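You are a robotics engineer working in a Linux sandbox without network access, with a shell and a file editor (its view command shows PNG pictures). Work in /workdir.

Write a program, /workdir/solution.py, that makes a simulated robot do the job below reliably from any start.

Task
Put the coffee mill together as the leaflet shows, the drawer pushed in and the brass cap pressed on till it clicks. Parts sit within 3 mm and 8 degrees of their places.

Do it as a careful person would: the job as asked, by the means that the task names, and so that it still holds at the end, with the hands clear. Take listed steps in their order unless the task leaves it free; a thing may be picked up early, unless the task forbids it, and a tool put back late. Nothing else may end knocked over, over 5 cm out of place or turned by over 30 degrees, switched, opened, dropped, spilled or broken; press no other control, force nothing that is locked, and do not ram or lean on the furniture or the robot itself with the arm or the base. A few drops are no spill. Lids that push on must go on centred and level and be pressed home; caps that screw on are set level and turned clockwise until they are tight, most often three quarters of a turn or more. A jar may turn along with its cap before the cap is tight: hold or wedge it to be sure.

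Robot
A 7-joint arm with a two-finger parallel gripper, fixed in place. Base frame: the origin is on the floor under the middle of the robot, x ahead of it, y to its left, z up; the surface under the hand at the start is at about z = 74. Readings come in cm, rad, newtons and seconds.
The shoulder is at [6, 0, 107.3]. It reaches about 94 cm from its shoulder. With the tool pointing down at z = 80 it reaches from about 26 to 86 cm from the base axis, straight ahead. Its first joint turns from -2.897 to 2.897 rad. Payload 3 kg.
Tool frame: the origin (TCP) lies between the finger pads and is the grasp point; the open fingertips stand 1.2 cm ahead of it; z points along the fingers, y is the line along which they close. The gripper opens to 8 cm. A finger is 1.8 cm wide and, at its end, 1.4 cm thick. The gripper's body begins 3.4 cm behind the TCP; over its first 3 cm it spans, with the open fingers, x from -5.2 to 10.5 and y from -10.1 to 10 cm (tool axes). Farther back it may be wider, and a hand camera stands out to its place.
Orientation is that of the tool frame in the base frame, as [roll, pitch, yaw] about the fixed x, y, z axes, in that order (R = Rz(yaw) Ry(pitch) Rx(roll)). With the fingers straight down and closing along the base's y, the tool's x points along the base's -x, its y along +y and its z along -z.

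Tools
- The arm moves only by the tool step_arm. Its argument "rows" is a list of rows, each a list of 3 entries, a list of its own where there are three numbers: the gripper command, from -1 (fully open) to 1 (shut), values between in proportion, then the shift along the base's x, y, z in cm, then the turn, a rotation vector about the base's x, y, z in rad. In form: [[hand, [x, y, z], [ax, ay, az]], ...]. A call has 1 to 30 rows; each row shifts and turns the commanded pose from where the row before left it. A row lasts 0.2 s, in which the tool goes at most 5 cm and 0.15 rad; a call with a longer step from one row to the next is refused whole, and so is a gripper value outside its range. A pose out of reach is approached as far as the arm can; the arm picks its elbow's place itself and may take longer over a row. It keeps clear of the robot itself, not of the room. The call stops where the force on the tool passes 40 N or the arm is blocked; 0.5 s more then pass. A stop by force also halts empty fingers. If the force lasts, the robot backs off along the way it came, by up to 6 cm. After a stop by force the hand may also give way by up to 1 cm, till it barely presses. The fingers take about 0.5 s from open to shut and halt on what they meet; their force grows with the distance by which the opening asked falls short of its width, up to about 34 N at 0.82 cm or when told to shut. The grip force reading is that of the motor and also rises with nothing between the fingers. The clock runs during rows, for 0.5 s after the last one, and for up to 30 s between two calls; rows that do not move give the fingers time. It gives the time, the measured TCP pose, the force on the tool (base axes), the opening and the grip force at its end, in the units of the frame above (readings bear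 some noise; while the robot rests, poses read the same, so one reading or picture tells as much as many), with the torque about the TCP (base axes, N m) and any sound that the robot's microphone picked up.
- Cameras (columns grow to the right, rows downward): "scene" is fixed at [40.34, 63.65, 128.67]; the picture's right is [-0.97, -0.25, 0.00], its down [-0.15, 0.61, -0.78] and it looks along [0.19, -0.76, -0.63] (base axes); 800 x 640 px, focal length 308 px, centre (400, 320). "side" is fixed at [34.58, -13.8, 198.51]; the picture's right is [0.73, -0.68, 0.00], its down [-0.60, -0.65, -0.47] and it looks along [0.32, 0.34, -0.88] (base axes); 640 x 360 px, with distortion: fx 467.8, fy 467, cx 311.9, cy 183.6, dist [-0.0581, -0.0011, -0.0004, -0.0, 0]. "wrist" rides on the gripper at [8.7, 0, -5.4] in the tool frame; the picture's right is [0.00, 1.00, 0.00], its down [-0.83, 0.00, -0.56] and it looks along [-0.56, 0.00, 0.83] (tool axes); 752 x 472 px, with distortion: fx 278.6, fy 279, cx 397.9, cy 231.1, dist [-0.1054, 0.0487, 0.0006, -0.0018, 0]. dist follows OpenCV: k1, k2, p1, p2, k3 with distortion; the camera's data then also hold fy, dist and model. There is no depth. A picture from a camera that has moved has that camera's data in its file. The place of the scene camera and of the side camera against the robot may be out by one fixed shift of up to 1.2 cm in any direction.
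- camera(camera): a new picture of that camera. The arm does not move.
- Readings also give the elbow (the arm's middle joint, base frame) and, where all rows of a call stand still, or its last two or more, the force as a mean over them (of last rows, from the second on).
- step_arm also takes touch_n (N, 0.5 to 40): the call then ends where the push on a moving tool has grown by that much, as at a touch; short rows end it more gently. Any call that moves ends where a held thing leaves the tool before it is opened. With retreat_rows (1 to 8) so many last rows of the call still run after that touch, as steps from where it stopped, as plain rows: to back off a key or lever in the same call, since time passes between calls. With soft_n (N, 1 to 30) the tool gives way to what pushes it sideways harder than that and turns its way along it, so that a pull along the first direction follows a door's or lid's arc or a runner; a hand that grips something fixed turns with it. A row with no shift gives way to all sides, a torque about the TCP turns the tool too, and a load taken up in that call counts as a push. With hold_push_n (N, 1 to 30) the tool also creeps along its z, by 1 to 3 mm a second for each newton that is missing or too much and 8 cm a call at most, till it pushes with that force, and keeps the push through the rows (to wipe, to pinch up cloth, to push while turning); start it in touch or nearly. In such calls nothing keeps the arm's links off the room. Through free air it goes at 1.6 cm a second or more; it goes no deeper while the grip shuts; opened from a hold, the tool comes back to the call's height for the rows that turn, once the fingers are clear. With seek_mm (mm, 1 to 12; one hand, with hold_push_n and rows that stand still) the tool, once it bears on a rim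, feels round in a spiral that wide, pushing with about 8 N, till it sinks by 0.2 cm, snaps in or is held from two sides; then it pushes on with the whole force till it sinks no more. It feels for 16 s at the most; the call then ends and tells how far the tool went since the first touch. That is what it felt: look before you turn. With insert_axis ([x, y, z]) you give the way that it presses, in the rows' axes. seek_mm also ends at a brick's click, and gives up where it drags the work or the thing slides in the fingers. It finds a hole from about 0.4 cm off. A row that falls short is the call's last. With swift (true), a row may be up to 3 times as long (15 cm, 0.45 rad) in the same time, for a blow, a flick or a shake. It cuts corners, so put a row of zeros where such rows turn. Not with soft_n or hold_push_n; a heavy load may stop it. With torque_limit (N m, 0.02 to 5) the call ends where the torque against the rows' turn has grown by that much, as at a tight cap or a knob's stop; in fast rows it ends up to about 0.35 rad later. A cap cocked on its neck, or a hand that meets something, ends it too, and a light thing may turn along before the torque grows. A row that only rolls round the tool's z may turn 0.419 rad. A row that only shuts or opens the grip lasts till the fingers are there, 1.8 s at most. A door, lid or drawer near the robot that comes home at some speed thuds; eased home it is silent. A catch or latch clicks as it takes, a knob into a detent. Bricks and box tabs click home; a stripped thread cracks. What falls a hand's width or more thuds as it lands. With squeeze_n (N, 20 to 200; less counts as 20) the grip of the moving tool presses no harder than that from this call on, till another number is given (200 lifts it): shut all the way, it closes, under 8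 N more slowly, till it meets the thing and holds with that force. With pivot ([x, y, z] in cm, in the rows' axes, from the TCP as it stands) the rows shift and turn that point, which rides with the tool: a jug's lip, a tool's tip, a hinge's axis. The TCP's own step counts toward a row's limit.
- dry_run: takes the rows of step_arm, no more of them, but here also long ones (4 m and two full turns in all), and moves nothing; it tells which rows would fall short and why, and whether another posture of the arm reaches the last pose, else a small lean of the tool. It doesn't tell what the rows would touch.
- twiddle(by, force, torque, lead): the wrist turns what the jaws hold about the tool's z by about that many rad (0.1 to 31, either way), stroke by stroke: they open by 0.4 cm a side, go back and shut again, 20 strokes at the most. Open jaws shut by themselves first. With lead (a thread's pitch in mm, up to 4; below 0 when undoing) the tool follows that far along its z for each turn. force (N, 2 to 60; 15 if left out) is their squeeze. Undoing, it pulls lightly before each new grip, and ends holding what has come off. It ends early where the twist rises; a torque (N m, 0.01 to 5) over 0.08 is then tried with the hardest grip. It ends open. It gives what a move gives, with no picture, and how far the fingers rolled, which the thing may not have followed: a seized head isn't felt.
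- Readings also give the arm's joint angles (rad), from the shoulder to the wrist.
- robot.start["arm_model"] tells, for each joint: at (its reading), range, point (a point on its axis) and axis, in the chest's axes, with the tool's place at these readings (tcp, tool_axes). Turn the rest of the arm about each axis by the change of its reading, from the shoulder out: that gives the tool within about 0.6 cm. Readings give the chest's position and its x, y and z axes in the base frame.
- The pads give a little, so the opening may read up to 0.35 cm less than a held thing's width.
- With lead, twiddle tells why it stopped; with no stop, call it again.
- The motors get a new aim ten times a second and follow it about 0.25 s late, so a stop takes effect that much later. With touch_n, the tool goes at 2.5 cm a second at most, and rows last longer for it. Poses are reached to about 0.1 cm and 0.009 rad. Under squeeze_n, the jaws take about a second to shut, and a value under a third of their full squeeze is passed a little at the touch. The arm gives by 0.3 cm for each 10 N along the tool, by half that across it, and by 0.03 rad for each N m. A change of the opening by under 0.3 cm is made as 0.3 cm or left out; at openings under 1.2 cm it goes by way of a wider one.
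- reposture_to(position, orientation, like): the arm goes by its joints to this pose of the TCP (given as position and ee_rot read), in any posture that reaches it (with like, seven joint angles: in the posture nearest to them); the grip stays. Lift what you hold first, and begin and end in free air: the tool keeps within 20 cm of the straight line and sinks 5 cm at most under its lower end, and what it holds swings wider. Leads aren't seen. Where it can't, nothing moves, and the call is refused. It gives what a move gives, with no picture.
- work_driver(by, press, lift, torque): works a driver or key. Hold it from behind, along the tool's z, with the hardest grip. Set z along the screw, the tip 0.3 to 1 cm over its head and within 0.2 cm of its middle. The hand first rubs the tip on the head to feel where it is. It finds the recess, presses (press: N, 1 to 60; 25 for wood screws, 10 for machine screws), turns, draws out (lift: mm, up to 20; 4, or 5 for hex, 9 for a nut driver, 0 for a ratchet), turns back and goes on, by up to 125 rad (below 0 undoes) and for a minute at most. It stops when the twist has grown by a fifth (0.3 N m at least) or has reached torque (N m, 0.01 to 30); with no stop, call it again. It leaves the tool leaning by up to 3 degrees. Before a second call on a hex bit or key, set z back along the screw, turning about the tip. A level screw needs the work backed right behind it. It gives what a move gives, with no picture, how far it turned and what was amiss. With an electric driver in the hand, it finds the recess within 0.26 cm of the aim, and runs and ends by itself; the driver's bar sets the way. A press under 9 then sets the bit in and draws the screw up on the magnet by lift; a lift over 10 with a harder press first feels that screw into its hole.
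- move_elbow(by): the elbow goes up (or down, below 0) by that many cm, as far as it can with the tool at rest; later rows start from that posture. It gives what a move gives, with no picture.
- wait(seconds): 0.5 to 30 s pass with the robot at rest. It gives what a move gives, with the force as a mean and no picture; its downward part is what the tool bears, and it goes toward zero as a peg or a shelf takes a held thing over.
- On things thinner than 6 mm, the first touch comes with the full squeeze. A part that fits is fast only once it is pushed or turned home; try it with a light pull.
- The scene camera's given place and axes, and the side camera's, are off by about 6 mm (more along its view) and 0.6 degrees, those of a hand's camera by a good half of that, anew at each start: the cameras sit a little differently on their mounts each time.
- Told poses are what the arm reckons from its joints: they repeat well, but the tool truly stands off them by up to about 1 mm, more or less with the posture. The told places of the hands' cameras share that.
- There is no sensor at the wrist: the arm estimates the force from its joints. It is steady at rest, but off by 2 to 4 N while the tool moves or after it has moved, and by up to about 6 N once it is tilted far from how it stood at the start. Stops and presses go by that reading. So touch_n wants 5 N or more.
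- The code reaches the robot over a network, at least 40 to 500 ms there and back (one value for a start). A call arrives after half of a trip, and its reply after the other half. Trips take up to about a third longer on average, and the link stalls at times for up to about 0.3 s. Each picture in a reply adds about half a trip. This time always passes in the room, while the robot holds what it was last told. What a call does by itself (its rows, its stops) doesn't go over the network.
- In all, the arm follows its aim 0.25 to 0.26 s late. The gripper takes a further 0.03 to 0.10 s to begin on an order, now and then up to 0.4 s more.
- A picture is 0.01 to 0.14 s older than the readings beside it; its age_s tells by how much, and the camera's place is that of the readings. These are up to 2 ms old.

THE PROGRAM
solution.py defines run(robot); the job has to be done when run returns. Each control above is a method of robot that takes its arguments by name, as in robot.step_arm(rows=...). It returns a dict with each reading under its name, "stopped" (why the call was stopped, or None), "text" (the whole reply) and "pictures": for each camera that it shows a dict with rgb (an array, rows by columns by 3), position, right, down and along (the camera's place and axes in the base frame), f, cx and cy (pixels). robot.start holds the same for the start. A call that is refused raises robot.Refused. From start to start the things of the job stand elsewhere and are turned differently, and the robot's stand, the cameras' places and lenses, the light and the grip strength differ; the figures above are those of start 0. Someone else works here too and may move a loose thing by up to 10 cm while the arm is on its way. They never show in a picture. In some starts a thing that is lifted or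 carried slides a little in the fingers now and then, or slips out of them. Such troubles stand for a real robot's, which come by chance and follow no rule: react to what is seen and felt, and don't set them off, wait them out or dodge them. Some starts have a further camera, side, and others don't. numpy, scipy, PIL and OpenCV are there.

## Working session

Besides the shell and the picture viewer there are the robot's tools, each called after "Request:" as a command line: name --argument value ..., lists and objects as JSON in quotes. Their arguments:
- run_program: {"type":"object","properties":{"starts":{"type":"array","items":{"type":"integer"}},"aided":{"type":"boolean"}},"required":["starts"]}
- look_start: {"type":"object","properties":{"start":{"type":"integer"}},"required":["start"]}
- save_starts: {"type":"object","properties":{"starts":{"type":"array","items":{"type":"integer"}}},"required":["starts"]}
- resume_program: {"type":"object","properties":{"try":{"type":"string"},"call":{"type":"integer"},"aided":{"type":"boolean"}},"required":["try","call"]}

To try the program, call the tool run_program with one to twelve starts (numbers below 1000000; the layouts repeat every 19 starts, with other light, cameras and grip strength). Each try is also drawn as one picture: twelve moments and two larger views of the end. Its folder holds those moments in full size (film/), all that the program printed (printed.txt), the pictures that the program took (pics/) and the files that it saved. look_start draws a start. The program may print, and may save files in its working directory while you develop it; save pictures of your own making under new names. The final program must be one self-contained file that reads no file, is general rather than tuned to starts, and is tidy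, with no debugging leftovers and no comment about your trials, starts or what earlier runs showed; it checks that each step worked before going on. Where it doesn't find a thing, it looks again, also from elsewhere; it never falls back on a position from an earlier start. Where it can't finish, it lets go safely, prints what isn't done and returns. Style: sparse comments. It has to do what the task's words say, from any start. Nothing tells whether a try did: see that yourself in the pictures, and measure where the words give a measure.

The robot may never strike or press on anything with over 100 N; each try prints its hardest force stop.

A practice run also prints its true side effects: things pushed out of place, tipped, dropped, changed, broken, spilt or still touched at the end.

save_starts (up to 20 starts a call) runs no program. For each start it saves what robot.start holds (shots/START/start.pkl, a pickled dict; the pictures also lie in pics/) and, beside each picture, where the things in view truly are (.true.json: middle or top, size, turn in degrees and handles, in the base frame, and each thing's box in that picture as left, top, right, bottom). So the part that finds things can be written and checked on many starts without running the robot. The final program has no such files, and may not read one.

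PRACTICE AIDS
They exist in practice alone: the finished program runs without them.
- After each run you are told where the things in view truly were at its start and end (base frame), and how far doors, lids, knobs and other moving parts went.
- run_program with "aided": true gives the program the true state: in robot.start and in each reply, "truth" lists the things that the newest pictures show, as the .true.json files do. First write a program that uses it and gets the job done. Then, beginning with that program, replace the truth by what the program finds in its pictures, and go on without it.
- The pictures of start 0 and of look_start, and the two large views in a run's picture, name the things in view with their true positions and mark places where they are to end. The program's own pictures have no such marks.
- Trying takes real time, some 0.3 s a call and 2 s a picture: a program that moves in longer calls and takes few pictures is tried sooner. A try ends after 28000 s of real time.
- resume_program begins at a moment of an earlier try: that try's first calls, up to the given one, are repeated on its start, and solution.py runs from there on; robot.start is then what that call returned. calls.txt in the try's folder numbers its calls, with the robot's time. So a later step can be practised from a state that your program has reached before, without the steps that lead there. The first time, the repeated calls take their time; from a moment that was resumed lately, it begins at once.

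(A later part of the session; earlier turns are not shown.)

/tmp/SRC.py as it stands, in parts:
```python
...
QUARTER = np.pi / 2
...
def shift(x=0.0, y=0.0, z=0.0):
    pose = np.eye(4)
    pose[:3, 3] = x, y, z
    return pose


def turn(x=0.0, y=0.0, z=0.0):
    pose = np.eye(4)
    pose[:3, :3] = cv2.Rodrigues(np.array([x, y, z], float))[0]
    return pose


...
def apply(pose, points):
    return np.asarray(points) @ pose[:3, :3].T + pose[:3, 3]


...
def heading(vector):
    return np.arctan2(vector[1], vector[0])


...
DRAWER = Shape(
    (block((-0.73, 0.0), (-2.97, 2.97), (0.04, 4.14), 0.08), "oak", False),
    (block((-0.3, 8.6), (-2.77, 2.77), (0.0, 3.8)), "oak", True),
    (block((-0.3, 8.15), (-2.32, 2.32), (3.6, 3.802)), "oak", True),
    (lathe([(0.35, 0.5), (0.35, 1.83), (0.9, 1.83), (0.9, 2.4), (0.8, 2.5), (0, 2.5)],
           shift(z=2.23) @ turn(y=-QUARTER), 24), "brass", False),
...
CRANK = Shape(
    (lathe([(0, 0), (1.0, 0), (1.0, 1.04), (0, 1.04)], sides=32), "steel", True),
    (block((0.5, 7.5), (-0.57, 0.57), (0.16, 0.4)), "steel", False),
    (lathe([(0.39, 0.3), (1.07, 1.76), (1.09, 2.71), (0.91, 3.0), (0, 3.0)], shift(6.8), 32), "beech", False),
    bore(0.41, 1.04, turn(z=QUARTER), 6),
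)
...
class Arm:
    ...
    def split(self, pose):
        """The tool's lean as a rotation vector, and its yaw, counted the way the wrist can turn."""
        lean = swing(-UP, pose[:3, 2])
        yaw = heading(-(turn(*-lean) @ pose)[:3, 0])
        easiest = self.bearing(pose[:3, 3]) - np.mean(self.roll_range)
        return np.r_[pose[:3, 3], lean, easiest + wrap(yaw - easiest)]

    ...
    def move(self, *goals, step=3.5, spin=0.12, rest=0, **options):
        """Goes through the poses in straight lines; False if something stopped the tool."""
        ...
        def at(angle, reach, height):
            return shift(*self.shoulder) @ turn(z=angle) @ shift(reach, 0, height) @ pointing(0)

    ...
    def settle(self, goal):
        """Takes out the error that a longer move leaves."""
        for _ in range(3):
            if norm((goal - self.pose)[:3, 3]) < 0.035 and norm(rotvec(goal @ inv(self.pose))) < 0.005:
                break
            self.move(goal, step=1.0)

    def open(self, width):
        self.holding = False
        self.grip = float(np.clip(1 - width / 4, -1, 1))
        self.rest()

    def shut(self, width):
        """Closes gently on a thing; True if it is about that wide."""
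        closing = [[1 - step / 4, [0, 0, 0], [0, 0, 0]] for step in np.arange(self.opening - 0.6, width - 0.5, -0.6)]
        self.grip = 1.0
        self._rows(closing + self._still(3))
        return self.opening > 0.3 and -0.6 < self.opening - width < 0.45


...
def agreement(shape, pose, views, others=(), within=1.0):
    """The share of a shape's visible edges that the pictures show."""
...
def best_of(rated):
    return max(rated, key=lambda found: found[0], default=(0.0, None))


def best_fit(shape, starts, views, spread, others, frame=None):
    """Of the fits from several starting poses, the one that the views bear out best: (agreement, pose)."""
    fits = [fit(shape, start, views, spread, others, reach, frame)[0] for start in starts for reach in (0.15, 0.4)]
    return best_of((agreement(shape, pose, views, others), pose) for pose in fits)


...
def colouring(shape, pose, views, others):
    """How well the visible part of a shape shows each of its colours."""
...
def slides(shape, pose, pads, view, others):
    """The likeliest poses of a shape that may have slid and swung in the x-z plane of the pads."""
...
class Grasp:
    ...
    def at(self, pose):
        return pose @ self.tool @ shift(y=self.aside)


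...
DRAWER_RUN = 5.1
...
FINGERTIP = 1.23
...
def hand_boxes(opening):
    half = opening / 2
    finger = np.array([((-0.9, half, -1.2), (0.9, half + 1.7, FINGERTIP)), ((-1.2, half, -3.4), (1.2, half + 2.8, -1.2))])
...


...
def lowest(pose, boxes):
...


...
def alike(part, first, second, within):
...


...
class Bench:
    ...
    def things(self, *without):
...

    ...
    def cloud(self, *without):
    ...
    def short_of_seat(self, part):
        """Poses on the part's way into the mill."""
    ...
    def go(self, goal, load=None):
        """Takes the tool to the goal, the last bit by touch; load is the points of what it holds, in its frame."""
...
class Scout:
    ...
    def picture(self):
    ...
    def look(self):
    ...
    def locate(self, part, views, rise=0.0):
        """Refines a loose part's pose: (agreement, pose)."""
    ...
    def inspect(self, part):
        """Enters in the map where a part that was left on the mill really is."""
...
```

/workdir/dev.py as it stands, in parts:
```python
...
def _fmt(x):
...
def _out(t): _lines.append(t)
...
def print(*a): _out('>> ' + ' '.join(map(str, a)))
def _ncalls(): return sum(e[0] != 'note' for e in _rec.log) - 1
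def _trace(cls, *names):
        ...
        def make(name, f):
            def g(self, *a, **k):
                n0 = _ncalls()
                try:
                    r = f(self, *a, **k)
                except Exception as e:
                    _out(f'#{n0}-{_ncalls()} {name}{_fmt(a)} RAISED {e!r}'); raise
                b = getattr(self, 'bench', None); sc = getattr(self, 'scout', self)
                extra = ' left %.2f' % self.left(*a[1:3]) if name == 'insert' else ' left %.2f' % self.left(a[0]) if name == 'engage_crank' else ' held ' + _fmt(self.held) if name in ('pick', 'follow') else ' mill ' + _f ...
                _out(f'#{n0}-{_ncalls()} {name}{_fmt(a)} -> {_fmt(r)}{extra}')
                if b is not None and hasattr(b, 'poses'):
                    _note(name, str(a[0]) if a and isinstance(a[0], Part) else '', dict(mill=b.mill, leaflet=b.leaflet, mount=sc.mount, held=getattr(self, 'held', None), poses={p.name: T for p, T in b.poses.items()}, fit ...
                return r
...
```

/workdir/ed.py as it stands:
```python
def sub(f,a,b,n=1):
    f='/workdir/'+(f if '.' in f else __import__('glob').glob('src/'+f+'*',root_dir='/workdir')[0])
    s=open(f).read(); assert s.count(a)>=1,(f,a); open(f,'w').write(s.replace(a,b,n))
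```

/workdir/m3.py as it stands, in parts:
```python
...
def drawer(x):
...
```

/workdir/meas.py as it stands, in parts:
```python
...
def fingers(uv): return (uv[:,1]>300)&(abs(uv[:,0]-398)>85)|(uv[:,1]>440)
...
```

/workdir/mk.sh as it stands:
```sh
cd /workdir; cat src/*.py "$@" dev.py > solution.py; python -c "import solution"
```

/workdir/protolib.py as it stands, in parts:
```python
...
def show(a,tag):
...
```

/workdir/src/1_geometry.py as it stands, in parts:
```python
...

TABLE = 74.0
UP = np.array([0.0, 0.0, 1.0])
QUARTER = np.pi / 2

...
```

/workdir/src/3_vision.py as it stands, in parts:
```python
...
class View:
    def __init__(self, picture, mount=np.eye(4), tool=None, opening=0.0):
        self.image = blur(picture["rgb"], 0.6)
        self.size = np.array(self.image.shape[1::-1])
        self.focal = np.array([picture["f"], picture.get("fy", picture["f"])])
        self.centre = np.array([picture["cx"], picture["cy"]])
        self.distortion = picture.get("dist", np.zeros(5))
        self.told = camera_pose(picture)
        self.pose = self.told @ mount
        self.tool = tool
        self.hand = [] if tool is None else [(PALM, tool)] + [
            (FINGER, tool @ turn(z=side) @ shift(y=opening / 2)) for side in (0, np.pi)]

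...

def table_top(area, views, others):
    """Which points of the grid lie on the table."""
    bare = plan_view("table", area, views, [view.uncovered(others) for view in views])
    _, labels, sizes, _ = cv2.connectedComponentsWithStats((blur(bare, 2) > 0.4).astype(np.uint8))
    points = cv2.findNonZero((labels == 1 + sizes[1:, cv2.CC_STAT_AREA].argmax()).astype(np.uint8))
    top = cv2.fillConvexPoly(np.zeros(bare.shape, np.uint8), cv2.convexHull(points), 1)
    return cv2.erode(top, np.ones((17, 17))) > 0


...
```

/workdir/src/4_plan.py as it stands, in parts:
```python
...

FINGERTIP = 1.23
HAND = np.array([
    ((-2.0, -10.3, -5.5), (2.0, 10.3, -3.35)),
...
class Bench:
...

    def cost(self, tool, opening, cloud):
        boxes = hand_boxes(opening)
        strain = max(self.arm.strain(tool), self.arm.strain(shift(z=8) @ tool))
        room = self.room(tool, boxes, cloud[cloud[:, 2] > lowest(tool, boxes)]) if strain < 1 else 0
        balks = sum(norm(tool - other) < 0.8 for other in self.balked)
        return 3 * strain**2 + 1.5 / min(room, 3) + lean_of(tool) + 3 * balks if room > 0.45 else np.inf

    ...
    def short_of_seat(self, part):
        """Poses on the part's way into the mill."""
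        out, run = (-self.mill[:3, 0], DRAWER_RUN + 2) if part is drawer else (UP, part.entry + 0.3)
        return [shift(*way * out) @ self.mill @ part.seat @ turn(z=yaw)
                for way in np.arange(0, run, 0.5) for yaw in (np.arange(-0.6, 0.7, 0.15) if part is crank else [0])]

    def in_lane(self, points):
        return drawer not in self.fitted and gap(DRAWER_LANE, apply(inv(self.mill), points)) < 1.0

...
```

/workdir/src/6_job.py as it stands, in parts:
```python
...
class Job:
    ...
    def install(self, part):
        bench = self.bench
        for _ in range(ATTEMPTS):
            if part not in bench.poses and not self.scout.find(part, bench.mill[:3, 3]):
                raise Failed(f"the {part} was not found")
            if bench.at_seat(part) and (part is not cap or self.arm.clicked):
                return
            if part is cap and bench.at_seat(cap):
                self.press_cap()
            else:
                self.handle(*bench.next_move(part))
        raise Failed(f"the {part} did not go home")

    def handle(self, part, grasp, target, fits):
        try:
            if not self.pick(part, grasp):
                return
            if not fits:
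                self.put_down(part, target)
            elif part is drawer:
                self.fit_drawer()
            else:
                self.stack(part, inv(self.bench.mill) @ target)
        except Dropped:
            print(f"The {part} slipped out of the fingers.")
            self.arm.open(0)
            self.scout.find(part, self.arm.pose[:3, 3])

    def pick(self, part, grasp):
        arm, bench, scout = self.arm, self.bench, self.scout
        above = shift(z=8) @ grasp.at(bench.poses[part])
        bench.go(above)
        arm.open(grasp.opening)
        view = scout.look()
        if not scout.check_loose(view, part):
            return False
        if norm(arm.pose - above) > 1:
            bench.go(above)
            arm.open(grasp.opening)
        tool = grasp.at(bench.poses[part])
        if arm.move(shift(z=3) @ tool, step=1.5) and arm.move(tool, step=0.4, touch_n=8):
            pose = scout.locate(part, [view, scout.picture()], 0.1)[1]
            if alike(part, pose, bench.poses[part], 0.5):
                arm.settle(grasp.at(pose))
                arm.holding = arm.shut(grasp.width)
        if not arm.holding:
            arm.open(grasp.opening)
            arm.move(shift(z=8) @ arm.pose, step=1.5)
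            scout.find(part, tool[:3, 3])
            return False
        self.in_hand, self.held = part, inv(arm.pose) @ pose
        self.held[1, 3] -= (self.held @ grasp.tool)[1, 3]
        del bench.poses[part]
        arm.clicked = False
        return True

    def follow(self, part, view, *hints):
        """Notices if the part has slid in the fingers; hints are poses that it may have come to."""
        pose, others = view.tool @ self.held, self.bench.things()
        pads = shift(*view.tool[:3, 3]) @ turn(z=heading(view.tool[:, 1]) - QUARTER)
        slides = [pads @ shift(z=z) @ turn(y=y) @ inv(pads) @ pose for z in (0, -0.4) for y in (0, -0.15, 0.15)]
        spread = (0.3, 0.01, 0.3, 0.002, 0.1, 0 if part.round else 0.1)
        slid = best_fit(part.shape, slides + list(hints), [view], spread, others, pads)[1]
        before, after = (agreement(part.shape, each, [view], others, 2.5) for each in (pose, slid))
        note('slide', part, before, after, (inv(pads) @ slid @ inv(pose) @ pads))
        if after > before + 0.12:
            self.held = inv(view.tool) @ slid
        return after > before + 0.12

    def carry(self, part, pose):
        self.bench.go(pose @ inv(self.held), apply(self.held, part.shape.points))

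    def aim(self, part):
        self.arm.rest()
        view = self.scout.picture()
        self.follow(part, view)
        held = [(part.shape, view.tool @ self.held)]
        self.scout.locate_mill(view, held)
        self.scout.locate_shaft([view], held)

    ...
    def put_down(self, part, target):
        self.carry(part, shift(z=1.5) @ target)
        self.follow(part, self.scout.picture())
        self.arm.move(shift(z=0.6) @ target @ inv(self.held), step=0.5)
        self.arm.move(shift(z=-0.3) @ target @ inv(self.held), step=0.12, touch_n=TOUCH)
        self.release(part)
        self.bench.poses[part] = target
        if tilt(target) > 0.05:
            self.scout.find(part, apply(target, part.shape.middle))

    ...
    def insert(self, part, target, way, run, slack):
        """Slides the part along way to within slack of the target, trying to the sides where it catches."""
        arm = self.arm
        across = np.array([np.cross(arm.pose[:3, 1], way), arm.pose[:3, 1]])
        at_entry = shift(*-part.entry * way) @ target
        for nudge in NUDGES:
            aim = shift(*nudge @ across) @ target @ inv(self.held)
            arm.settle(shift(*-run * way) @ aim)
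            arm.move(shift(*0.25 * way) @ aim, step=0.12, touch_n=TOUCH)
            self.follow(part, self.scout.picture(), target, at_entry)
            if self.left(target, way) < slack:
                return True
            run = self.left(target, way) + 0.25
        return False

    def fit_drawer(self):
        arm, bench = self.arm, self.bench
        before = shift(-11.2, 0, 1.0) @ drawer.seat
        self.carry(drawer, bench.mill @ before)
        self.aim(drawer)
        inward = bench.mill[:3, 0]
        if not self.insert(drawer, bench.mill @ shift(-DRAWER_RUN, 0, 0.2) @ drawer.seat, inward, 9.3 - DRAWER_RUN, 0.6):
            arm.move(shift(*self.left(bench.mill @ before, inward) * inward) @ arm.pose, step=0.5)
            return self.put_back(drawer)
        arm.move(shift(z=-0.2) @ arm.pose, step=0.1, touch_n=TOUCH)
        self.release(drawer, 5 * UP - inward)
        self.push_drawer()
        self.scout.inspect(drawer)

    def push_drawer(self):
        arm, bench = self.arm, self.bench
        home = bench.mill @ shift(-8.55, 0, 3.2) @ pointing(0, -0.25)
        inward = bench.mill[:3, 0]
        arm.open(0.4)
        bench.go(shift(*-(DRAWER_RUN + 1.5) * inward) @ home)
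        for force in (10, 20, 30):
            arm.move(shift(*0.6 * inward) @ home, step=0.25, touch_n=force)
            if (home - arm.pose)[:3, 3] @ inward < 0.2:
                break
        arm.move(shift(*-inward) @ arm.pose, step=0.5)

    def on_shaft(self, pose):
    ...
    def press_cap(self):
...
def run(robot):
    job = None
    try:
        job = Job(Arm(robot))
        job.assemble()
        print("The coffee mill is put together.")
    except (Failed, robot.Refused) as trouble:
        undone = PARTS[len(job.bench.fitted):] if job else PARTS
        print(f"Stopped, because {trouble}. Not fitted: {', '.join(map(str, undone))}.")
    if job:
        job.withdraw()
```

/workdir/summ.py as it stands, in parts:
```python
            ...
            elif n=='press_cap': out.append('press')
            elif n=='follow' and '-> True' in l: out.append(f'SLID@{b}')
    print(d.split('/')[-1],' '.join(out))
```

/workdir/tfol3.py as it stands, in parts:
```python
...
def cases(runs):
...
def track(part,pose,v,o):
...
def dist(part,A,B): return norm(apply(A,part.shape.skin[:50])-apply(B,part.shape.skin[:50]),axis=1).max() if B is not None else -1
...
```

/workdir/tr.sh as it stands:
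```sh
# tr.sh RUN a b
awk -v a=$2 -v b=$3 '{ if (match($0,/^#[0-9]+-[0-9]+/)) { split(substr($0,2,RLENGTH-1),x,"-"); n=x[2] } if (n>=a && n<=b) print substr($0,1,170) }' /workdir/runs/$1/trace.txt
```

```bash
cd /workdir && python summ.py 024; python stops.py 024; cat tplan.py
```

```text
024_start0 | (cap) | drawer SLID@54 i6:-0.11 r.49 | (shaft) | ring i5:0.00 r.54 | shaft i3:-0.01 r.40 | hopper r.07 r.07 r.02 r.02 FIND(hopper)@154 MISS@176 | hopper r.03 r.07 r.02 r.02 FIND(hopper)@185 MISS@207 | hopper r.07 r.07 r.02 r.02 FIND(hopper)@216 MISS@238 | hopper i5:-0.04 r.35 | cover i6:0.04 r.41 | collar i6:0.04 r.43 | crank i5:0.07 e3:0.10 r.46 | cap i5:0.09 r.56 r.54 press
024_start2 | (cap) FIND(cap)@35 MISS@55 | drawer SLID@71 i6:-0.38 r.50 | ring i5:0.03 r.54 | shaft i5:0.14 r.46 | hopper i5:0.02 r.34 | cover i6:0.02 r.41 | collar i6:-0.01 r.42 | crank i5:1.08 e5:0.04 r.45 | cap i5:0.01 r.54 r.56 press
024_start4 FIND(cap)@22 | (cover) | (hopper) FIND(hopper)@73 MISS@95 | (crank) SLID@109 | (collar) | drawer i6:-0.25 r.48 | ring i5:0.02 r.52 | shaft i5:0.06 r.40 | hopper i5:0.01 r.36 | cover i6:-0.02 r.33 | collar SLID@300 i66:3.29 put_down!Failed('the arm was stopped on its way')@363 put_back!Failed('the arm was stopped on its way')@363 assemble!Failed('the arm was stopped on its way')@363 put_down!Failed('the arm was stopped on its way')@364 put_back!Failed('the arm was stopped on its way')@364
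024_start8 | (cover) | (cap) | drawer i11:-0.04 r.50 | ring i5:-0.03 r.46 | shaft i5:-0.03 r.39 | hopper i5:0.01 r.32 | cover i6:-0.05 r.35 | collar i6:0.00 r.40 | crank i5:1.09 e4:0.04 r.47 | cap i5:0.09 r.51 r.52 press
024_start10 | (crank) SLID@37 | drawer SLID@62 i20:-0.32 push_drawer!Failed('the arm was stopped on its way')@82 assemble!Failed('the arm was stopped on its way')@82
024_start17 | (ring) | (cap) | drawer r.25 r.25 r.31 r.31 FIND(drawer)@70 | drawer SLID@104 i6:-0.20 r.49 | ring r.12 r.00 r.22 r.09 FIND(ring burr)@137 MISS@158 | ring r.01 r.02 r.15 r.02 FIND(ring burr)@171 | ring r.02 r.02 r.08 r.01 FIND(ring burr)@205 | ring i5:-0.01 r.54 | shaft i5:-0.04 r.48 | hopper i5:-0.03 r.39 | cover SLID@332 i6:-0.06 r.39 | collar i6:-0.02 r.33 | crank i5:0.00 e3:-0.05 r.43 | cap i3:0.04 r.53 r.54 press
024_start0 52 [50.9, 24.04, 79.85] 5.53  ['out of reach, approached as far as the arm can: row 1'] raise_elbow<travel<go<carry<fit_drawer<han
024_start0 152 [85.71, 27.21, 81.05] 7.5 stopped in row 3: the arm was blocked; the commanded pose is now the measured one [] move<pick<handle<install<assemble<g
024_start0 183 [85.6, 27.39, 80.44] 7.5 stopped in row 4: the arm was blocked; the commanded pose is now the measured one [] move<pick<handle<install<assemble<g
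024_start0 214 [85.69, 27.15, 79.62] 7.5 stopped in row 7: the arm was blocked; the commanded pose is now the measured one [] move<pick<handle<install<assemble<g
024_start0 252 [70.89, 30.99, 94.32] 5.88  ['out of reach, approached as far as the arm can: row 1'] raise_elbow<travel<go<carry<stack<handle<i
024_start2 58 [64.64, 21.79, 85.77] 7.98  ['out of reach, approached as far as the arm can: row 1'] raise_elbow<travel<go<pick<handle<install<
024_start4 363 [62.62, -4.09, 75.42] 2.93 stopped in row 8: the force on the tool passed its limit at 149 N (the readings are from after the stop); the commanded pose is no [] move<travel<go<carry<put_down<put_back<sta
024_start4 364 [62.6, -4.09, 75.45] 2.93 stopped in row 4: the force on the tool passed its limit at 123 N (the readings are from after the stop); the commanded pose is no [] move<travel<go<carry<put_down<put_back<wit
024_start8 72 [36.76, 38.09, 79.79] 5.53  ['out of reach, approached as far as the arm can: row 1'] raise_elbow<travel<go<carry<fit_drawer<han
024_start10 36 [43.44, -17.61, 76.89] 1.92  ['out of reach, approached as far as the arm can: row 1'] raise_elbow<travel<go<carry<put_down<handl
024_start10 44 [55.88, 21.04, 85.76] 3.33  ['out of reach, approached as far as the arm can: row 1'] raise_elbow<travel<go<pick<handle<install<
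024_start10 82 [46.31, -9.09, 78.57] 0.34 stopped in row 10: the force on the tool passed its limit at 85 N (the readings are from after the stop); the commanded pose is no [] move<travel<go<push_drawer<fit_drawer<hand
024_start17 69 [46.31, 8.96, 82.69] 0.0 stopped in row 6: the held thing left the tool; the commanded pose is now the measured one [] move<travel<go<carry<fit_drawer<handle<ins
024_start17 145 [40.4, -2.93, 93.95] 7.95  ['out of reach, approached as far as the arm can: row 1'] raise_elbow<travel<go<look_from<find<pick<
024_start17 170 [48.53, -5.3, 83.18] 0.0 stopped in row 8: the held thing left the tool; the commanded pose is now the measured one [] move<travel<go<carry<stack<handle<install<
024_start17 204 [50.49, -6.08, 84.55] 0.0 stopped in row 4: the held thing left the tool; the commanded pose is now the measured one [] move<travel<go<carry<stack<handle<install<
024_start17 374 [60.47, -24.99, 83.38] 7.99  ['out of reach, approached as far as the arm can: row 1'] raise_elbow<travel<go<pick<handle<install<
from t6 import *
import time
def bench_lay(s):
    M,L,P=pickle.load(open(f'v/lay{s}.pkl','rb'));r=R();r.start,d=shot(s);arm=Arm(r)
    for n in SH:
        if n not in P: P[n]=truepose(d[n])
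    b=Bench(arm,M,L,apply(M,grid(np.arange(-39,30,3.),np.arange(-54,54,3.)).reshape(-1,3)))
    b.poses={next(p for p in PARTS if p.shape is SH[n]):T for n,T in P.items()}
    return b
def play(b):
    out=[]
    for part in PARTS[len(b.fitted):]:
        for _ in range(8):
            t=time.time()
            try: p,g,T,fits=b.next_move(part)
            except Failed as e: return out+['FAILED '+str(e)]
            lean=lambda X:int(round(np.degrees(np.arcsin(X[2,0]))))
            txt='%s:%d>%d'%(p.name.split()[-1 if p is not ring else 0],lean(g.at(b.poses[p])),lean(T@g.tool))+(' r%.1f'%g.risk if g.risk else '')+(' tilt%d'%np.degrees(tilt(T)) if tilt(T)>.05 else '')+(' %ds'%(time.time()-t) if time.time()-t>3 else '')
            out.append(txt if fits else '('+txt+')')
            if fits: b.poses[p]=b.mill@p.seat;b.fitted.append(p);break
            b.poses[p]=T if tilt(T)<.05 else shift(*apply(T,p.shape.middle)[:2],TABLE)@turn(z=heading(T[:,0]))@lying(p,0 if tilt(T)<.7 else np.radians(p.falls[0]))
        else: return out+['LOOP']
    return out
if __name__=='__main__':
  for s in range(19):
    print(s,' '.join(play(bench_lay(s))),flush=True)
```

```bash
cd /workdir && cp -r src src_024 && cat > /tmp/e1.py <<'EOF'
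from ed import sub
import re
# vision: tracker
sub('3','''def table_top(area''','''def track(shape, pose, view, others):
    """Where a held shape is now. The farther it seems to have slid, the more plainly that has to show."""
    def support(each):
        return agreement(shape, each, [view], others, 2.0) * (0.5 + colouring(shape, each, [view], others))

    def doubt(each):
        return 1.15 + 0.55 * min(1, norm(apply(each - pose, shape.skin[:50]), axis=1).max())

    def gripped(each):
        x, y, z = apply(inv(view.tool) @ each, shape.cloud).T
        return ((abs(x) < 0.9) & (abs(z) < FINGERTIP) & (abs(y) > view.opening / 2 - 0.25)).any()

    pads = shift(*view.tool[:3, 3]) @ turn(z=heading(view.tool[:, 1]) - QUARTER)
    sags = [pads @ shift(z=z) @ turn(y=y) @ inv(pads) @ pose for z in (0, -0.4) for y in (0, -0.15, 0.15)]
    spread = (0.3, 0.01, 0.3, 0.002, 0.1, 0.1 * (shape in (DRAWER, CRANK)))
    fits = [best_fit(shape, [start], [view], spread, others, pads)[1]
            for start in sags + slides(shape, pose, pads, view, others)]
    return best_of([(support(pose), pose)] + [(support(each) / doubt(each), each) for each in fits if gripped(each)])[1]


def table_top(area''')
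sub('3','''        self.tool = tool
''','''        self.tool, self.opening = tool, opening
''')
sub('4','FINGERTIP = 1.23\n','')
sub('1','TABLE = 74.0\n','TABLE = 74.0\nFINGERTIP = 1.23\n')
sub('4','''    def cost(self, tool, opening, cloud):
        boxes = hand_boxes(opening)
        strain = max(self.arm.strain(tool), self.arm.strain(shift(z=8) @ tool))
        room = self.room(tool, boxes, cloud[cloud[:, 2] > lowest(tool, boxes)]) if strain < 1 else 0
''','''    def leeway(self, tool, opening, cloud):
        """The room beside the hand, leaving out what lies under the fingertips."""
        boxes = hand_boxes(opening)
        return self.room(tool, boxes, cloud[cloud[:, 2] > lowest(tool, boxes)])

    def cost(self, tool, opening, cloud):
        strain = max(self.arm.strain(tool), self.arm.strain(shift(z=8) @ tool))
        room = self.leeway(tool, opening, cloud) if strain < 1 else 0
''')
sub('4','''    def in_lane(self''','''    def entered(self, part):
        return any(alike(part, pose, self.poses[part], 0.6) for pose in self.short_of_seat(part))

    def in_lane(self''')
sub('4','DRAWER_RUN + 2)','DRAWER_RUN + 3)')
s=open('src/6_job.py').read()
a=s.index('    def follow(');b=s.index('    def carry(')
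s=s[:a]+'''    def follow(self, part):
        """Takes a view to see whether the part has slid in the fingers."""
        view = self.scout.look()
        self.held = inv(view.tool) @ track(part.shape, view.tool @ self.held, view, self.bench.things())
        return view

'''+s[b:]
open('src/6_job.py','w').write(s)
sub('6','''        view = self.scout.picture()
        self.follow(part, view)
''','''        view = self.follow(part)
''')
sub('6','self.follow(part, self.scout.picture())','self.follow(part)')
sub('6','''        arm = self.arm
        across = np.array([np.cross(arm.pose[:3, 1], way), arm.pose[:3, 1]])
        at_entry = shift(*-part.entry * way) @ target
''','''        arm, bench = self.arm, self.bench
        across = np.array([np.cross(arm.pose[:3, 1], way), arm.pose[:3, 1]])
''')
sub('6','''            arm.settle(shift(*-run * way) @ aim)
''','''            if bench.leeway(shift(*-0.25 * way) @ aim, arm.opening, bench.cloud()) < 0.1:
                break
            arm.settle(shift(*-run * way) @ aim)
''')
sub('6','self.follow(part, self.scout.picture(), target, at_entry)','self.follow(part)')
sub('6','''        if arm.move(shift(z=3) @ tool, step=1.5) and arm.move(tool, step=0.4, touch_n=8):
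            pose = scout.locate(part, [view, scout.picture()], 0.1)[1]
            if alike(part, pose, bench.poses[part], 0.5):
                arm.settle(grasp.at(pose))
                arm.holding = arm.shut(grasp.width)
''','''        if arm.move(tool, step=0.5, touch_n=8):
            pose = scout.locate(part, [view, scout.picture()], 0.1)[1]
            if alike(part, pose, bench.poses[part], 0.5):
                arm.settle(grasp.at(pose))
                arm.holding = arm.shut(grasp.width)
        else:
            bench.balked.append(tool)
''')
sub('6','''                self.press_cap()
            else:''','''                self.press_cap()
            elif part is drawer and bench.entered(drawer):
                self.push_drawer()
            else:''')
sub('6','''        self.push_drawer()
        self.scout.inspect(drawer)

    def push_drawer''','''
    def push_drawer''')
sub('6','''        arm.open(0.4)
        bench.go(shift(*-(DRAWER_RUN + 1.5) * inward) @ home)
        for force in (10, 20, 30):
            arm.move(shift(*0.6 * inward) @ home, step=0.25, touch_n=force)
            if (home - arm.pose)[:3, 3] @ inward < 0.2:
                break
        arm.move(shift(*-inward) @ arm.pose, step=0.5)
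''','''        out = (bench.mill @ drawer.seat - bench.poses[drawer])[:3, 3] @ inward
        arm.open(0.4)
        if bench.go(shift(*-(out + 1.5) * inward) @ home):
            for force in (10, 20, 30):
                if (home - arm.pose)[:3, 3] @ inward > 0.2:
                    arm.move(shift(*0.6 * inward) @ home, step=0.25, touch_n=force)
            arm.move(shift(*-inward) @ arm.pose, step=0.5)
        self.scout.inspect(drawer)
''')
sub('6','except (Failed, robot.Refused) as trouble','except Exception as trouble')
sub('6','self.fit_drawer()','self.enter_drawer()')
sub('6','def fit_drawer','def enter_drawer')
EOF
python -c "exec(open('/tmp/e1.py').read())"; sh tr.sh 024_start10 50 85; python calls.py 024_start10 54 70
```

```text
#41-53 pick(drawer [2.80 0.00 3.79|180.0 8.0 180.0] w5.54 a0.0 r0.0) -> True held [3.34 -0.02 3.38|179.8 -7.9 179.8]
   ~slide drawer 0.91 0.91 [-0.01 -0.03 0.00|-0.1 -0.2 0.0]
#57-57 follow(drawer V) -> False held [3.34 -0.02 3.38|179.8 -7.9 179.8]
#57-57 locate_mill(V ((S [45.14 -9.03 76.00|-0.3 -0.2 -0.3]))) -> [0.00 -0.03 -0.07|0.0 0.0 -0.0] mill [61.47 -9.06 73.93|0.0 0.0 -0.1]
#57-57 locate_shaft((V) ((S [45.14 -9.03 76.00|-0.3 -0.2 -0.3]))) -> None
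   ~slide drawer 0.31 0.55 [0.35 -0.03 -0.54|-0.1 -8.3 -0.3]
#62-62 follow(drawer V [51.27 -9.04 75.13|0.0 0.0 -0.1] [51.27 -9.04 75.13|0.0 0.0 -0.1]) -> True held [2.55 -0.04 4.41|179.7 0.4 -179.9]
   ~slide drawer 0.51 0.57 [0.20 -0.01 -0.02|-0.0 0.1 0.1]
#67-67 follow(drawer V [51.27 -9.04 75.13|0.0 0.0 -0.1] [51.27 -9.04 75.13|0.0 0.0 -0.1]) -> False held [2.55 -0.04 4.41|179.7 0.4 -179.9]
   ~slide drawer 0.54 0.61 [0.17 -0.01 -0.01|-0.0 -0.0 0.1]
#72-72 follow(drawer V [51.27 -9.04 75.13|0.0 0.0 -0.1] [51.27 -9.04 75.13|0.0 0.0 -0.1]) -> False held [2.55 -0.04 4.41|179.7 0.4 -179.9]
   ~slide drawer 0.52 0.60 [0.12 -0.01 0.01|-0.0 -0.9 0.0]
#77-77 follow(drawer V [51.27 -9.04 75.13|0.0 0.0 -0.1] [51.27 -9.04 75.13|0.0 0.0 -0.1]) -> False held [2.55 -0.04 4.41|179.7 0.4 -179.9]
#57-77 insert(drawer [51.27 -9.04 75.13|0.0 0.0 -0.1] (1.00 -0.00 0.00) 4.20 0.60) -> True left -0.32
#80-82 push_drawer() RAISED Failed('the arm was stopped on its way')
#22-82 assemble() RAISED Failed('the arm was stopped on its way')
>> Stopped, because the arm was stopped on its way. Not fitted: drawer, ring burr, burr shaft, hopper, cover, collar, crank, cap.
>> cpu 26
54 step_arm 10 {} [51.65, 4.9, 91.81] [0.5, 1.7, -0.5] 5.51 [] move<travel<go<carry<fit_drawer<handle<i
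55 step_arm 9 {} [48.01, -9.08, 79.83] [0.8, 0.1, -0.9] 5.51 [] move<travel<go<carry<fit_drawer<handle<i
56 step_arm 2 {} [47.99, -9.05, 79.82] [0.5, 0.0, -1.5] 5.51 ['mean force: [0.47, 0.02, -1.51]'] rest<aim<fit_drawer<handle<install<assem
57 camera picture<aim<fit_drawer<handle<install<as
   note follow
   note locate_mill
   note locate_shaft
58 step_arm 3 {} [49.96, -9.0, 79.07] [0.2, 1.0, 4.9] 5.49 [] move<settle<insert<g<fit_drawer<handle<i
59 step_arm 1 {} [49.93, -9.0, 79.06] [-0.2, 0.6, 5.2] 5.49 [] move<settle<insert<g<fit_drawer<handle<i
60 step_arm 1 {} [49.95, -9.02, 79.06] [0.2, 0.9, 10.2] 5.49 [] move<settle<insert<g<fit_drawer<handle<i
61 step_arm 30 {'touch_n': 6.0} [50.0, -9.05, 79.06] [-0.3, -1.0, -1.3] 5.49 ["stopped in row 3: the force on the tool changed by as much as was asked; the commanded pose now lies on the row's line, as far along as the tool got"] move<insert<g<fit_drawer<handle<install<
62 camera picture<insert<g<fit_drawer<handle<insta
   note follow
63 step_arm 2 {} [50.42, -9.0, 79.47] [0.0, 0.7, 0.7] 5.49 [] move<settle<insert<g<fit_drawer<handle<i
64 step_arm 1 {} [50.46, -9.02, 79.47] [-2.5, 0.1, 3.2] 5.49 [] move<settle<insert<g<fit_drawer<handle<i
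65 step_arm 1 {} [50.41, -9.04, 79.46] [0.4, 1.0, 1.1] 5.49 [] move<settle<insert<g<fit_drawer<handle<i
66 step_arm 30 {'touch_n': 6.0} [52.12, -9.02, 79.47] [0.3, 0.6, 0.2] 5.49 ["stopped in row 17: the force on the tool changed by as much as was asked; the commanded pose now lies on the row's line, as far along as the tool got"] move<insert<g<fit_drawer<handle<install<
67 camera picture<insert<g<fit_drawer<handle<insta
   note follow
68 step_arm 1 {} [51.84, -8.96, 79.44] [-2.1, 1.1, 1.6] 5.49 [] move<settle<insert<g<fit_drawer<handle<i
69 step_arm 1 {} [51.85, -8.96, 79.45] [-1.7, 0.4, 0.0] 5.49 [] move<settle<insert<g<fit_drawer<handle<i
70 step_arm 1 {} [51.89, -8.94, 79.48] [0.0, -1.7, -1.5] 5.49 [] move<settle<insert<g<fit_drawer<handle<i
```

```bash
cd /workdir && python - <<'EOF'
from ed import sub
sub('dev.py',"""                n0 = _ncalls()
""","""                n0 = _ncalls(); h0 = getattr(self, 'held', None)
""")
sub('dev.py',"""                _out(f'#{n0}-{_ncalls()} {name}{_fmt(a)} -> {_fmt(r)}{extra}')""","""                if name == 'follow': extra += ' moved %.2f' % norm(apply(self.held - h0, a[0].shape.skin[:50]), axis=1).max()
                _out(f'#{n0}-{_ncalls()} {name}{_fmt(a)} -> {_fmt(r)}{extra}')""")
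sub('summ.py',"""elif n=='follow' and '-> True' in l: out.append(f'SLID@{b}')""","""elif n=='follow' and float(l.split()[-1])>0.15: out.append(f'SLID{l.split()[-1]}@{b}')""")
EOF
cat > tfol5.py <<'EOF'
from lib import *
import time
import tfol3
for run,i,part,v,h0,h1,o in tfol3.cases(sys.argv[1:]):
    t=time.time();pose=v.tool@h0;T=track(part.shape,pose,v,o);d=tfol3.dist(part,pose,T)
    if d>0: print(run,i,part,v.where.split('<')[1],'%.2f (old %.2f) %.1fs'%(d,tfol3.dist(part,pose,v.tool@h1),time.time()-t),flush=True)
EOF
sh mk.sh; python tfol5.py 024_start0 024_start10 024_start17 020_start15 020_start17 024_start4 | awk 'NR<40'
```

```text
024_start0 54 drawer aim 0.14 (old 0.14) 1.3s
024_start10 37 crank put_down 0.22 (old 0.18) 1.0s
024_start10 62 drawer insert 2.03 (old 1.46) 1.4s
024_start10 67 drawer insert 1.96 (old 0.00) 1.4s
024_start10 72 drawer insert 1.95 (old 0.00) 1.4s
024_start10 77 drawer insert 1.96 (old 0.00) 1.3s
024_start17 104 drawer aim 0.08 (old 0.08) 1.3s
024_start17 326 cover aim 0.08 (old 0.00) 1.1s
024_start17 332 cover insert 0.09 (old 0.11) 1.0s
020_start15 131 hopper aim 0.07 (old 0.00) 1.3s
020_start15 136 hopper insert 0.07 (old 0.00) 1.2s
020_start17 50 drawer aim 0.07 (old 0.00) 1.4s
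020_start17 56 drawer insert 0.09 (old 0.10) 1.2s
020_start17 103 burr shaft aim 0.26 (old 0.41) 0.8s
020_start17 154 cover aim 0.08 (old 0.00) 1.0s
020_start17 160 cover insert 0.08 (old 0.00) 1.0s
024_start4 109 crank put_down 0.46 (old 0.54) 0.9s
```

```bash
cd /workdir && (nohup python tplan.py > v/tplan.txt 2>&1 &) ; sleep 1; echo ok
```

```text
ok
```

Request:
run_program --starts '[0,4,10,5,6,12,13,16]' --aided true

```text
start 0: the program ran to its end; ended at 615 s after 337 calls; force stops 0; side effects: none; picture: runs/025_start0/film.png
truly, at the start (base frame, cm): mill drawer middle [40.7, 29.1, 76.0], turned 161.0 degrees; ring burr middle [66.8, 40.8, 75.3], turned 75.0 degrees; burr shaft middle [62.8, 45.7, 79.5], turned -38.0 degrees; brass hopper middle [85.6, 27.4, 76.3], turned -67.0 degrees; copper cover middle [61.4, 13.3, 75.0], turned 5.0 degrees; black collar middle [75.8, 19.5, 74.6], turned 61.0 degrees; crank middle [85.8, 1.8, 75.5], turned -67.0 degrees; brass cap middle [52.2, 19.8, 74.9], turned -28.0 degrees
truly, at the end (base frame, cm): mill drawer middle [59.1, 32.2, 77.0], turned -45.0 degrees; ring burr middle [60.4, 33.6, 81.4], turned 62.0 degrees; burr shaft middle [60.5, 33.6, 85.6], turned -45.0 degrees; brass hopper middle [60.5, 33.6, 83.9], turned -50.0 degrees; copper cover middle [60.5, 33.7, 86.6], turned 1.0 degrees; black collar middle [60.6, 33.6, 88.3], turned 55.0 degrees; crank middle [63.2, 31.1, 90.2], turned -45.0 degrees; brass cap middle [60.7, 33.6, 91.0], turned -14.0 degrees; leaflet middle [75.8, 57.5, 87.3], turned -34.0 degrees
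drawer | ring burr | burr shaft | hopper | cover | collar | crank | cap | coffee mill is put together. | cpu 89

start 4: the program ran to its end; ended at 635 s after 300 calls; force stops 0; side effects: none; picture: runs/025_start4/film.png
truly, at the start (base frame, cm): mill drawer middle [53.5, 1.3, 76.0], turned -173.0 degrees; ring burr middle [68.6, -6.9, 75.3], turned -126.0 degrees; burr shaft middle [78.3, -4.3, 79.5], turned -103.0 degrees; brass hopper middle [77.4, -52.9, 76.3], turned 104.0 degrees; copper cover middle [52.7, -22.3, 75.0], turned 150.0 degrees; black collar middle [81.7, -13.7, 74.6], turned 10.0 degrees; crank middle [81.2, -21.5, 75.5], turned -79.0 degrees; brass cap middle [64.6, -28.5, 74.9], turned -38.0 degrees
truly, at the end (base frame, cm): mill drawer middle [69.5, -18.9, 77.0], turned -90.0 degrees; ring burr middle [71.5, -18.9, 81.4], turned -128.0 degrees; burr shaft middle [82.6, -8.7, 76.8], turned -94.0 degrees; brass hopper middle [71.5, -40.0, 76.3], turned 76.0 degrees; copper cover middle [50.5, -27.9, 75.0], turned 144.0 degrees; black collar middle [71.6, 8.0, 74.6], turned 12.0 degrees; crank middle [59.7, -40.1, 75.5], turned -88.0 degrees; brass cap middle [64.6, -28.5, 74.9], turned -38.0 degrees; leaflet middle [95.3, -13.3, 87.3], turned -91.0 degrees
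drawer | ring burr | burr shaft slipped out of the fingers. | e the burr shaft was not found. Not fitted: burr shaft, hopper, cover, collar, crank, cap. | cpu 117

start 10: the program ran to its end; ended at 776 s after 422 calls; force stops 0; side effects: none; picture: runs/025_start10/film.png
truly, at the start (base frame, cm): mill drawer middle [56.1, 21.0, 76.0], turned -116.0 degrees; ring burr middle [70.0, 3.5, 75.3], turned -57.0 degrees; burr shaft middle [54.1, 9.3, 79.5], turned -118.0 degrees; brass hopper middle [60.0, -27.9, 76.3], turned 154.0 degrees; copper cover middle [49.9, -38.3, 75.0], turned 22.0 degrees; black collar middle [70.7, -22.6, 74.6], turned 123.0 degrees; crank middle [45.2, -6.2, 75.5], turned 146.0 degrees; brass cap middle [72.1, -15.9, 74.9], turned -136.0 degrees
truly, at the end (base frame, cm): mill drawer middle [59.5, -9.0, 77.0], turned -90.0 degrees; ring burr middle [61.5, -9.0, 81.4], turned -57.0 degrees; burr shaft middle [61.6, -9.1, 85.6], turned -149.0 degrees; brass hopper middle [61.5, -9.0, 83.9], turned 152.0 degrees; copper cover middle [61.6, -9.1, 86.6], turned 26.0 degrees; black collar middle [61.6, -9.1, 88.3], turned 121.0 degrees; crank middle [61.7, -12.7, 90.2], turned -89.0 degrees; brass cap middle [61.6, -9.2, 91.0], turned -135.0 degrees; leaflet middle [91.7, -21.1, 87.3], turned -98.0 degrees
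drawer | ring burr slipped out of the fingers. | ring burr | burr shaft | hopper | cover slipped out of the fingers. | cover slipped out of the fingers. | cover | collar | crank | cap | coffee mill is put together. | cpu 113

start 5: the program ran to its end; ended at 558 s after 300 calls; force stops 0; side effects: none; picture: runs/025_start5/film.png
truly, at the start (base frame, cm): mill drawer middle [38.5, 3.5, 76.0], turned 121.0 degrees; ring burr middle [45.7, -7.0, 75.3], turned 86.0 degrees; burr shaft middle [58.4, 10.2, 79.5], turned -114.0 degrees; brass hopper middle [74.7, 1.4, 76.3], turned 39.0 degrees; copper cover middle [44.9, -23.3, 75.0], turned 106.0 degrees; black collar middle [63.2, -29.7, 74.6], turned -160.0 degrees; crank middle [50.5, -43.2, 75.5], turned 135.0 degrees; brass cap middle [71.9, -20.5, 74.9], turned -34.0 degrees
truly, at the end (base frame, cm): mill drawer middle [59.5, -9.0, 77.0], turned -90.0 degrees; ring burr middle [61.6, -8.9, 81.4], turned 90.0 degrees; burr shaft middle [61.6, -9.0, 85.6], turned -148.0 degrees; brass hopper middle [61.5, -9.0, 83.9], turned 34.0 degrees; copper cover middle [61.6, -9.0, 86.6], turned 95.0 degrees; black collar middle [61.6, -9.0, 88.3], turned -157.0 degrees; crank middle [61.7, -12.6, 90.2], turned -88.0 degrees; brass cap middle [61.6, -9.0, 91.0], turned -35.0 degrees; leaflet middle [92.8, -10.1, 87.3], turned -95.0 degrees
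drawer | ring burr | burr shaft | hopper | cover | collar | crank | cap | coffee mill is put together. | cpu 65

start 6: the program ran to its end; ended at 492 s after 283 calls; force stops 0; side effects: none; picture: runs/025_start6/film.png
truly, at the start (base frame, cm): mill drawer middle [61.0, -0.8, 76.0], turned -19.0 degrees; ring burr middle [43.5, -2.2, 75.3], turned 21.0 degrees; burr shaft middle [51.5, -6.6, 79.5], turned -97.0 degrees; brass hopper middle [55.3, -43.1, 76.3], turned 49.0 degrees; copper cover middle [42.0, -62.1, 75.0], turned -69.0 degrees; black collar middle [47.3, -33.3, 74.6], turned 139.0 degrees; crank middle [42.1, -13.6, 75.5], turned 154.0 degrees; brass cap middle [56.4, -10.8, 74.9], turned -128.0 degrees
truly, at the end (base frame, cm): mill drawer middle [54.5, -24.0, 77.0], turned -90.0 degrees; ring burr middle [56.5, -24.0, 81.4], turned 17.0 degrees; burr shaft middle [56.5, -24.0, 85.6], turned -90.0 degrees; brass hopper middle [56.5, -24.0, 83.9], turned 62.0 degrees; copper cover middle [56.6, -24.0, 86.6], turned -67.0 degrees; black collar middle [56.6, -24.1, 88.3], turned 135.0 degrees; crank middle [56.6, -27.6, 90.2], turned -90.0 degrees; brass cap middle [56.5, -24.1, 91.0], turned -132.0 degrees; leaflet middle [88.0, -26.0, 87.3], turned -85.0 degrees
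drawer | ring burr | burr shaft | hopper | cover | collar | crank | cap | coffee mill is put together. | cpu 65

start 12: the program ran to its end; ended at 406 s after 203 calls; force stops 0; side effects: none; picture: runs/025_start12/film.png
truly, at the start (base frame, cm): mill drawer middle [57.1, 46.1, 76.0], turned -87.0 degrees; ring burr middle [33.9, 26.1, 75.3], turned -114.0 degrees; burr shaft middle [70.7, 13.6, 79.5], turned -73.0 degrees; brass hopper middle [48.8, -17.2, 76.3], turned -38.0 degrees; copper cover middle [62.6, -4.4, 75.0], turned 21.0 degrees; black collar middle [52.8, 25.8, 74.6], turned -125.0 degrees; crank middle [68.1, 5.7, 75.5], turned 42.0 degrees; brass cap middle [55.9, -5.7, 74.9], turned -23.0 degrees
truly, at the end (base frame, cm): mill drawer middle [54.5, 10.9, 77.0], turned -90.0 degrees; ring burr middle [56.5, 11.0, 81.4], turned -115.0 degrees; burr shaft middle [72.0, 7.0, 74.8], turned 164.0 degrees; brass hopper middle [48.8, -17.2, 76.3], turned -38.0 degrees; copper cover middle [62.6, -4.4, 75.0], turned 21.0 degrees; black collar middle [52.8, 25.8, 74.6], turned -125.0 degrees; crank middle [41.5, -4.0, 75.5], turned -90.0 degrees; brass cap middle [55.9, -5.7, 74.9], turned -23.0 degrees; leaflet middle [85.5, 14.2, 87.3], turned -90.0 degrees
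drawer slipped out of the fingers. | drawer | ring burr slipped out of the fingers. | ring burr | burr shaft slipped out of the fingers. | d cannot get at the burr shaft. Not fitted: burr shaft, hopper, cover, collar, crank, cap. | cpu 81

start 13: the program ran to its end; ended at 661 s after 318 calls; force stops 0; side effects: none; picture: runs/025_start13/film.png
truly, at the start (base frame, cm): mill drawer middle [67.7, 8.3, 76.0], turned -154.0 degrees; ring burr middle [54.5, -1.9, 75.3], turned -84.0 degrees; burr shaft middle [62.8, -7.2, 79.5], turned -116.0 degrees; brass hopper middle [77.3, -45.9, 76.3], turned 106.0 degrees; copper cover middle [41.1, -18.3, 75.0], turned 109.0 degrees; black collar middle [73.1, -32.3, 74.6], turned -54.0 degrees; crank middle [58.6, -33.9, 75.5], turned 12.0 degrees; brass cap middle [41.1, -48.7, 74.9], turned -85.0 degrees
truly, at the end (base frame, cm): mill drawer middle [59.5, -19.0, 77.0], turned -90.0 degrees; ring burr middle [61.5, -18.9, 81.4], turned -87.0 degrees; burr shaft middle [61.5, -19.0, 85.6], turned -150.0 degrees; brass hopper middle [61.5, -18.9, 83.9], turned 127.0 degrees; copper cover middle [61.6, -19.0, 86.6], turned 106.0 degrees; black collar middle [61.5, -19.0, 88.3], turned -54.0 degrees; crank middle [61.6, -22.5, 90.2], turned -90.0 degrees; brass cap middle [61.5, -19.0, 91.0], turned -84.0 degrees; leaflet middle [88.9, -12.2, 87.3], turned -88.0 degrees
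drawer | ring burr | burr shaft | hopper | cover | collar | crank | cap | coffee mill is put together. | cpu 71

start 16: the program ran to its end; ended at 559 s after 331 calls; force stops 0; side effects: none; picture: runs/025_start16/film.png
truly, at the start (base frame, cm): mill drawer middle [45.8, 62.6, 76.0], turned 134.0 degrees; ring burr middle [40.4, 44.0, 75.3], turned 7.0 degrees; burr shaft middle [51.1, 49.1, 79.5], turned -68.0 degrees; brass hopper middle [71.0, 28.7, 76.3], turned -41.0 degrees; copper cover middle [78.9, 15.3, 75.0], turned -70.0 degrees; black collar middle [47.3, 24.5, 74.6], turned -60.0 degrees; crank middle [65.4, 18.5, 75.5], turned 74.0 degrees; brass cap middle [43.8, 29.8, 74.9], turned -99.0 degrees
truly, at the end (base frame, cm): mill drawer middle [55.6, 35.7, 77.0], turned -45.0 degrees; ring burr middle [57.0, 37.1, 81.4], turned 7.0 degrees; burr shaft middle [57.1, 37.1, 85.6], turned -105.0 degrees; brass hopper middle [57.0, 37.2, 83.9], turned -40.0 degrees; copper cover middle [57.1, 37.1, 86.6], turned -47.0 degrees; black collar middle [57.1, 37.1, 88.3], turned -57.0 degrees; crank middle [59.7, 34.5, 90.2], turned -45.0 degrees; brass cap middle [57.2, 37.0, 91.1], turned -112.0 degrees; leaflet middle [83.1, 45.5, 87.3], turned -55.0 degrees
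drawer | ring burr | burr shaft | hopper | cover | collar | crank | cap | coffee mill is put together. | cpu 71
```

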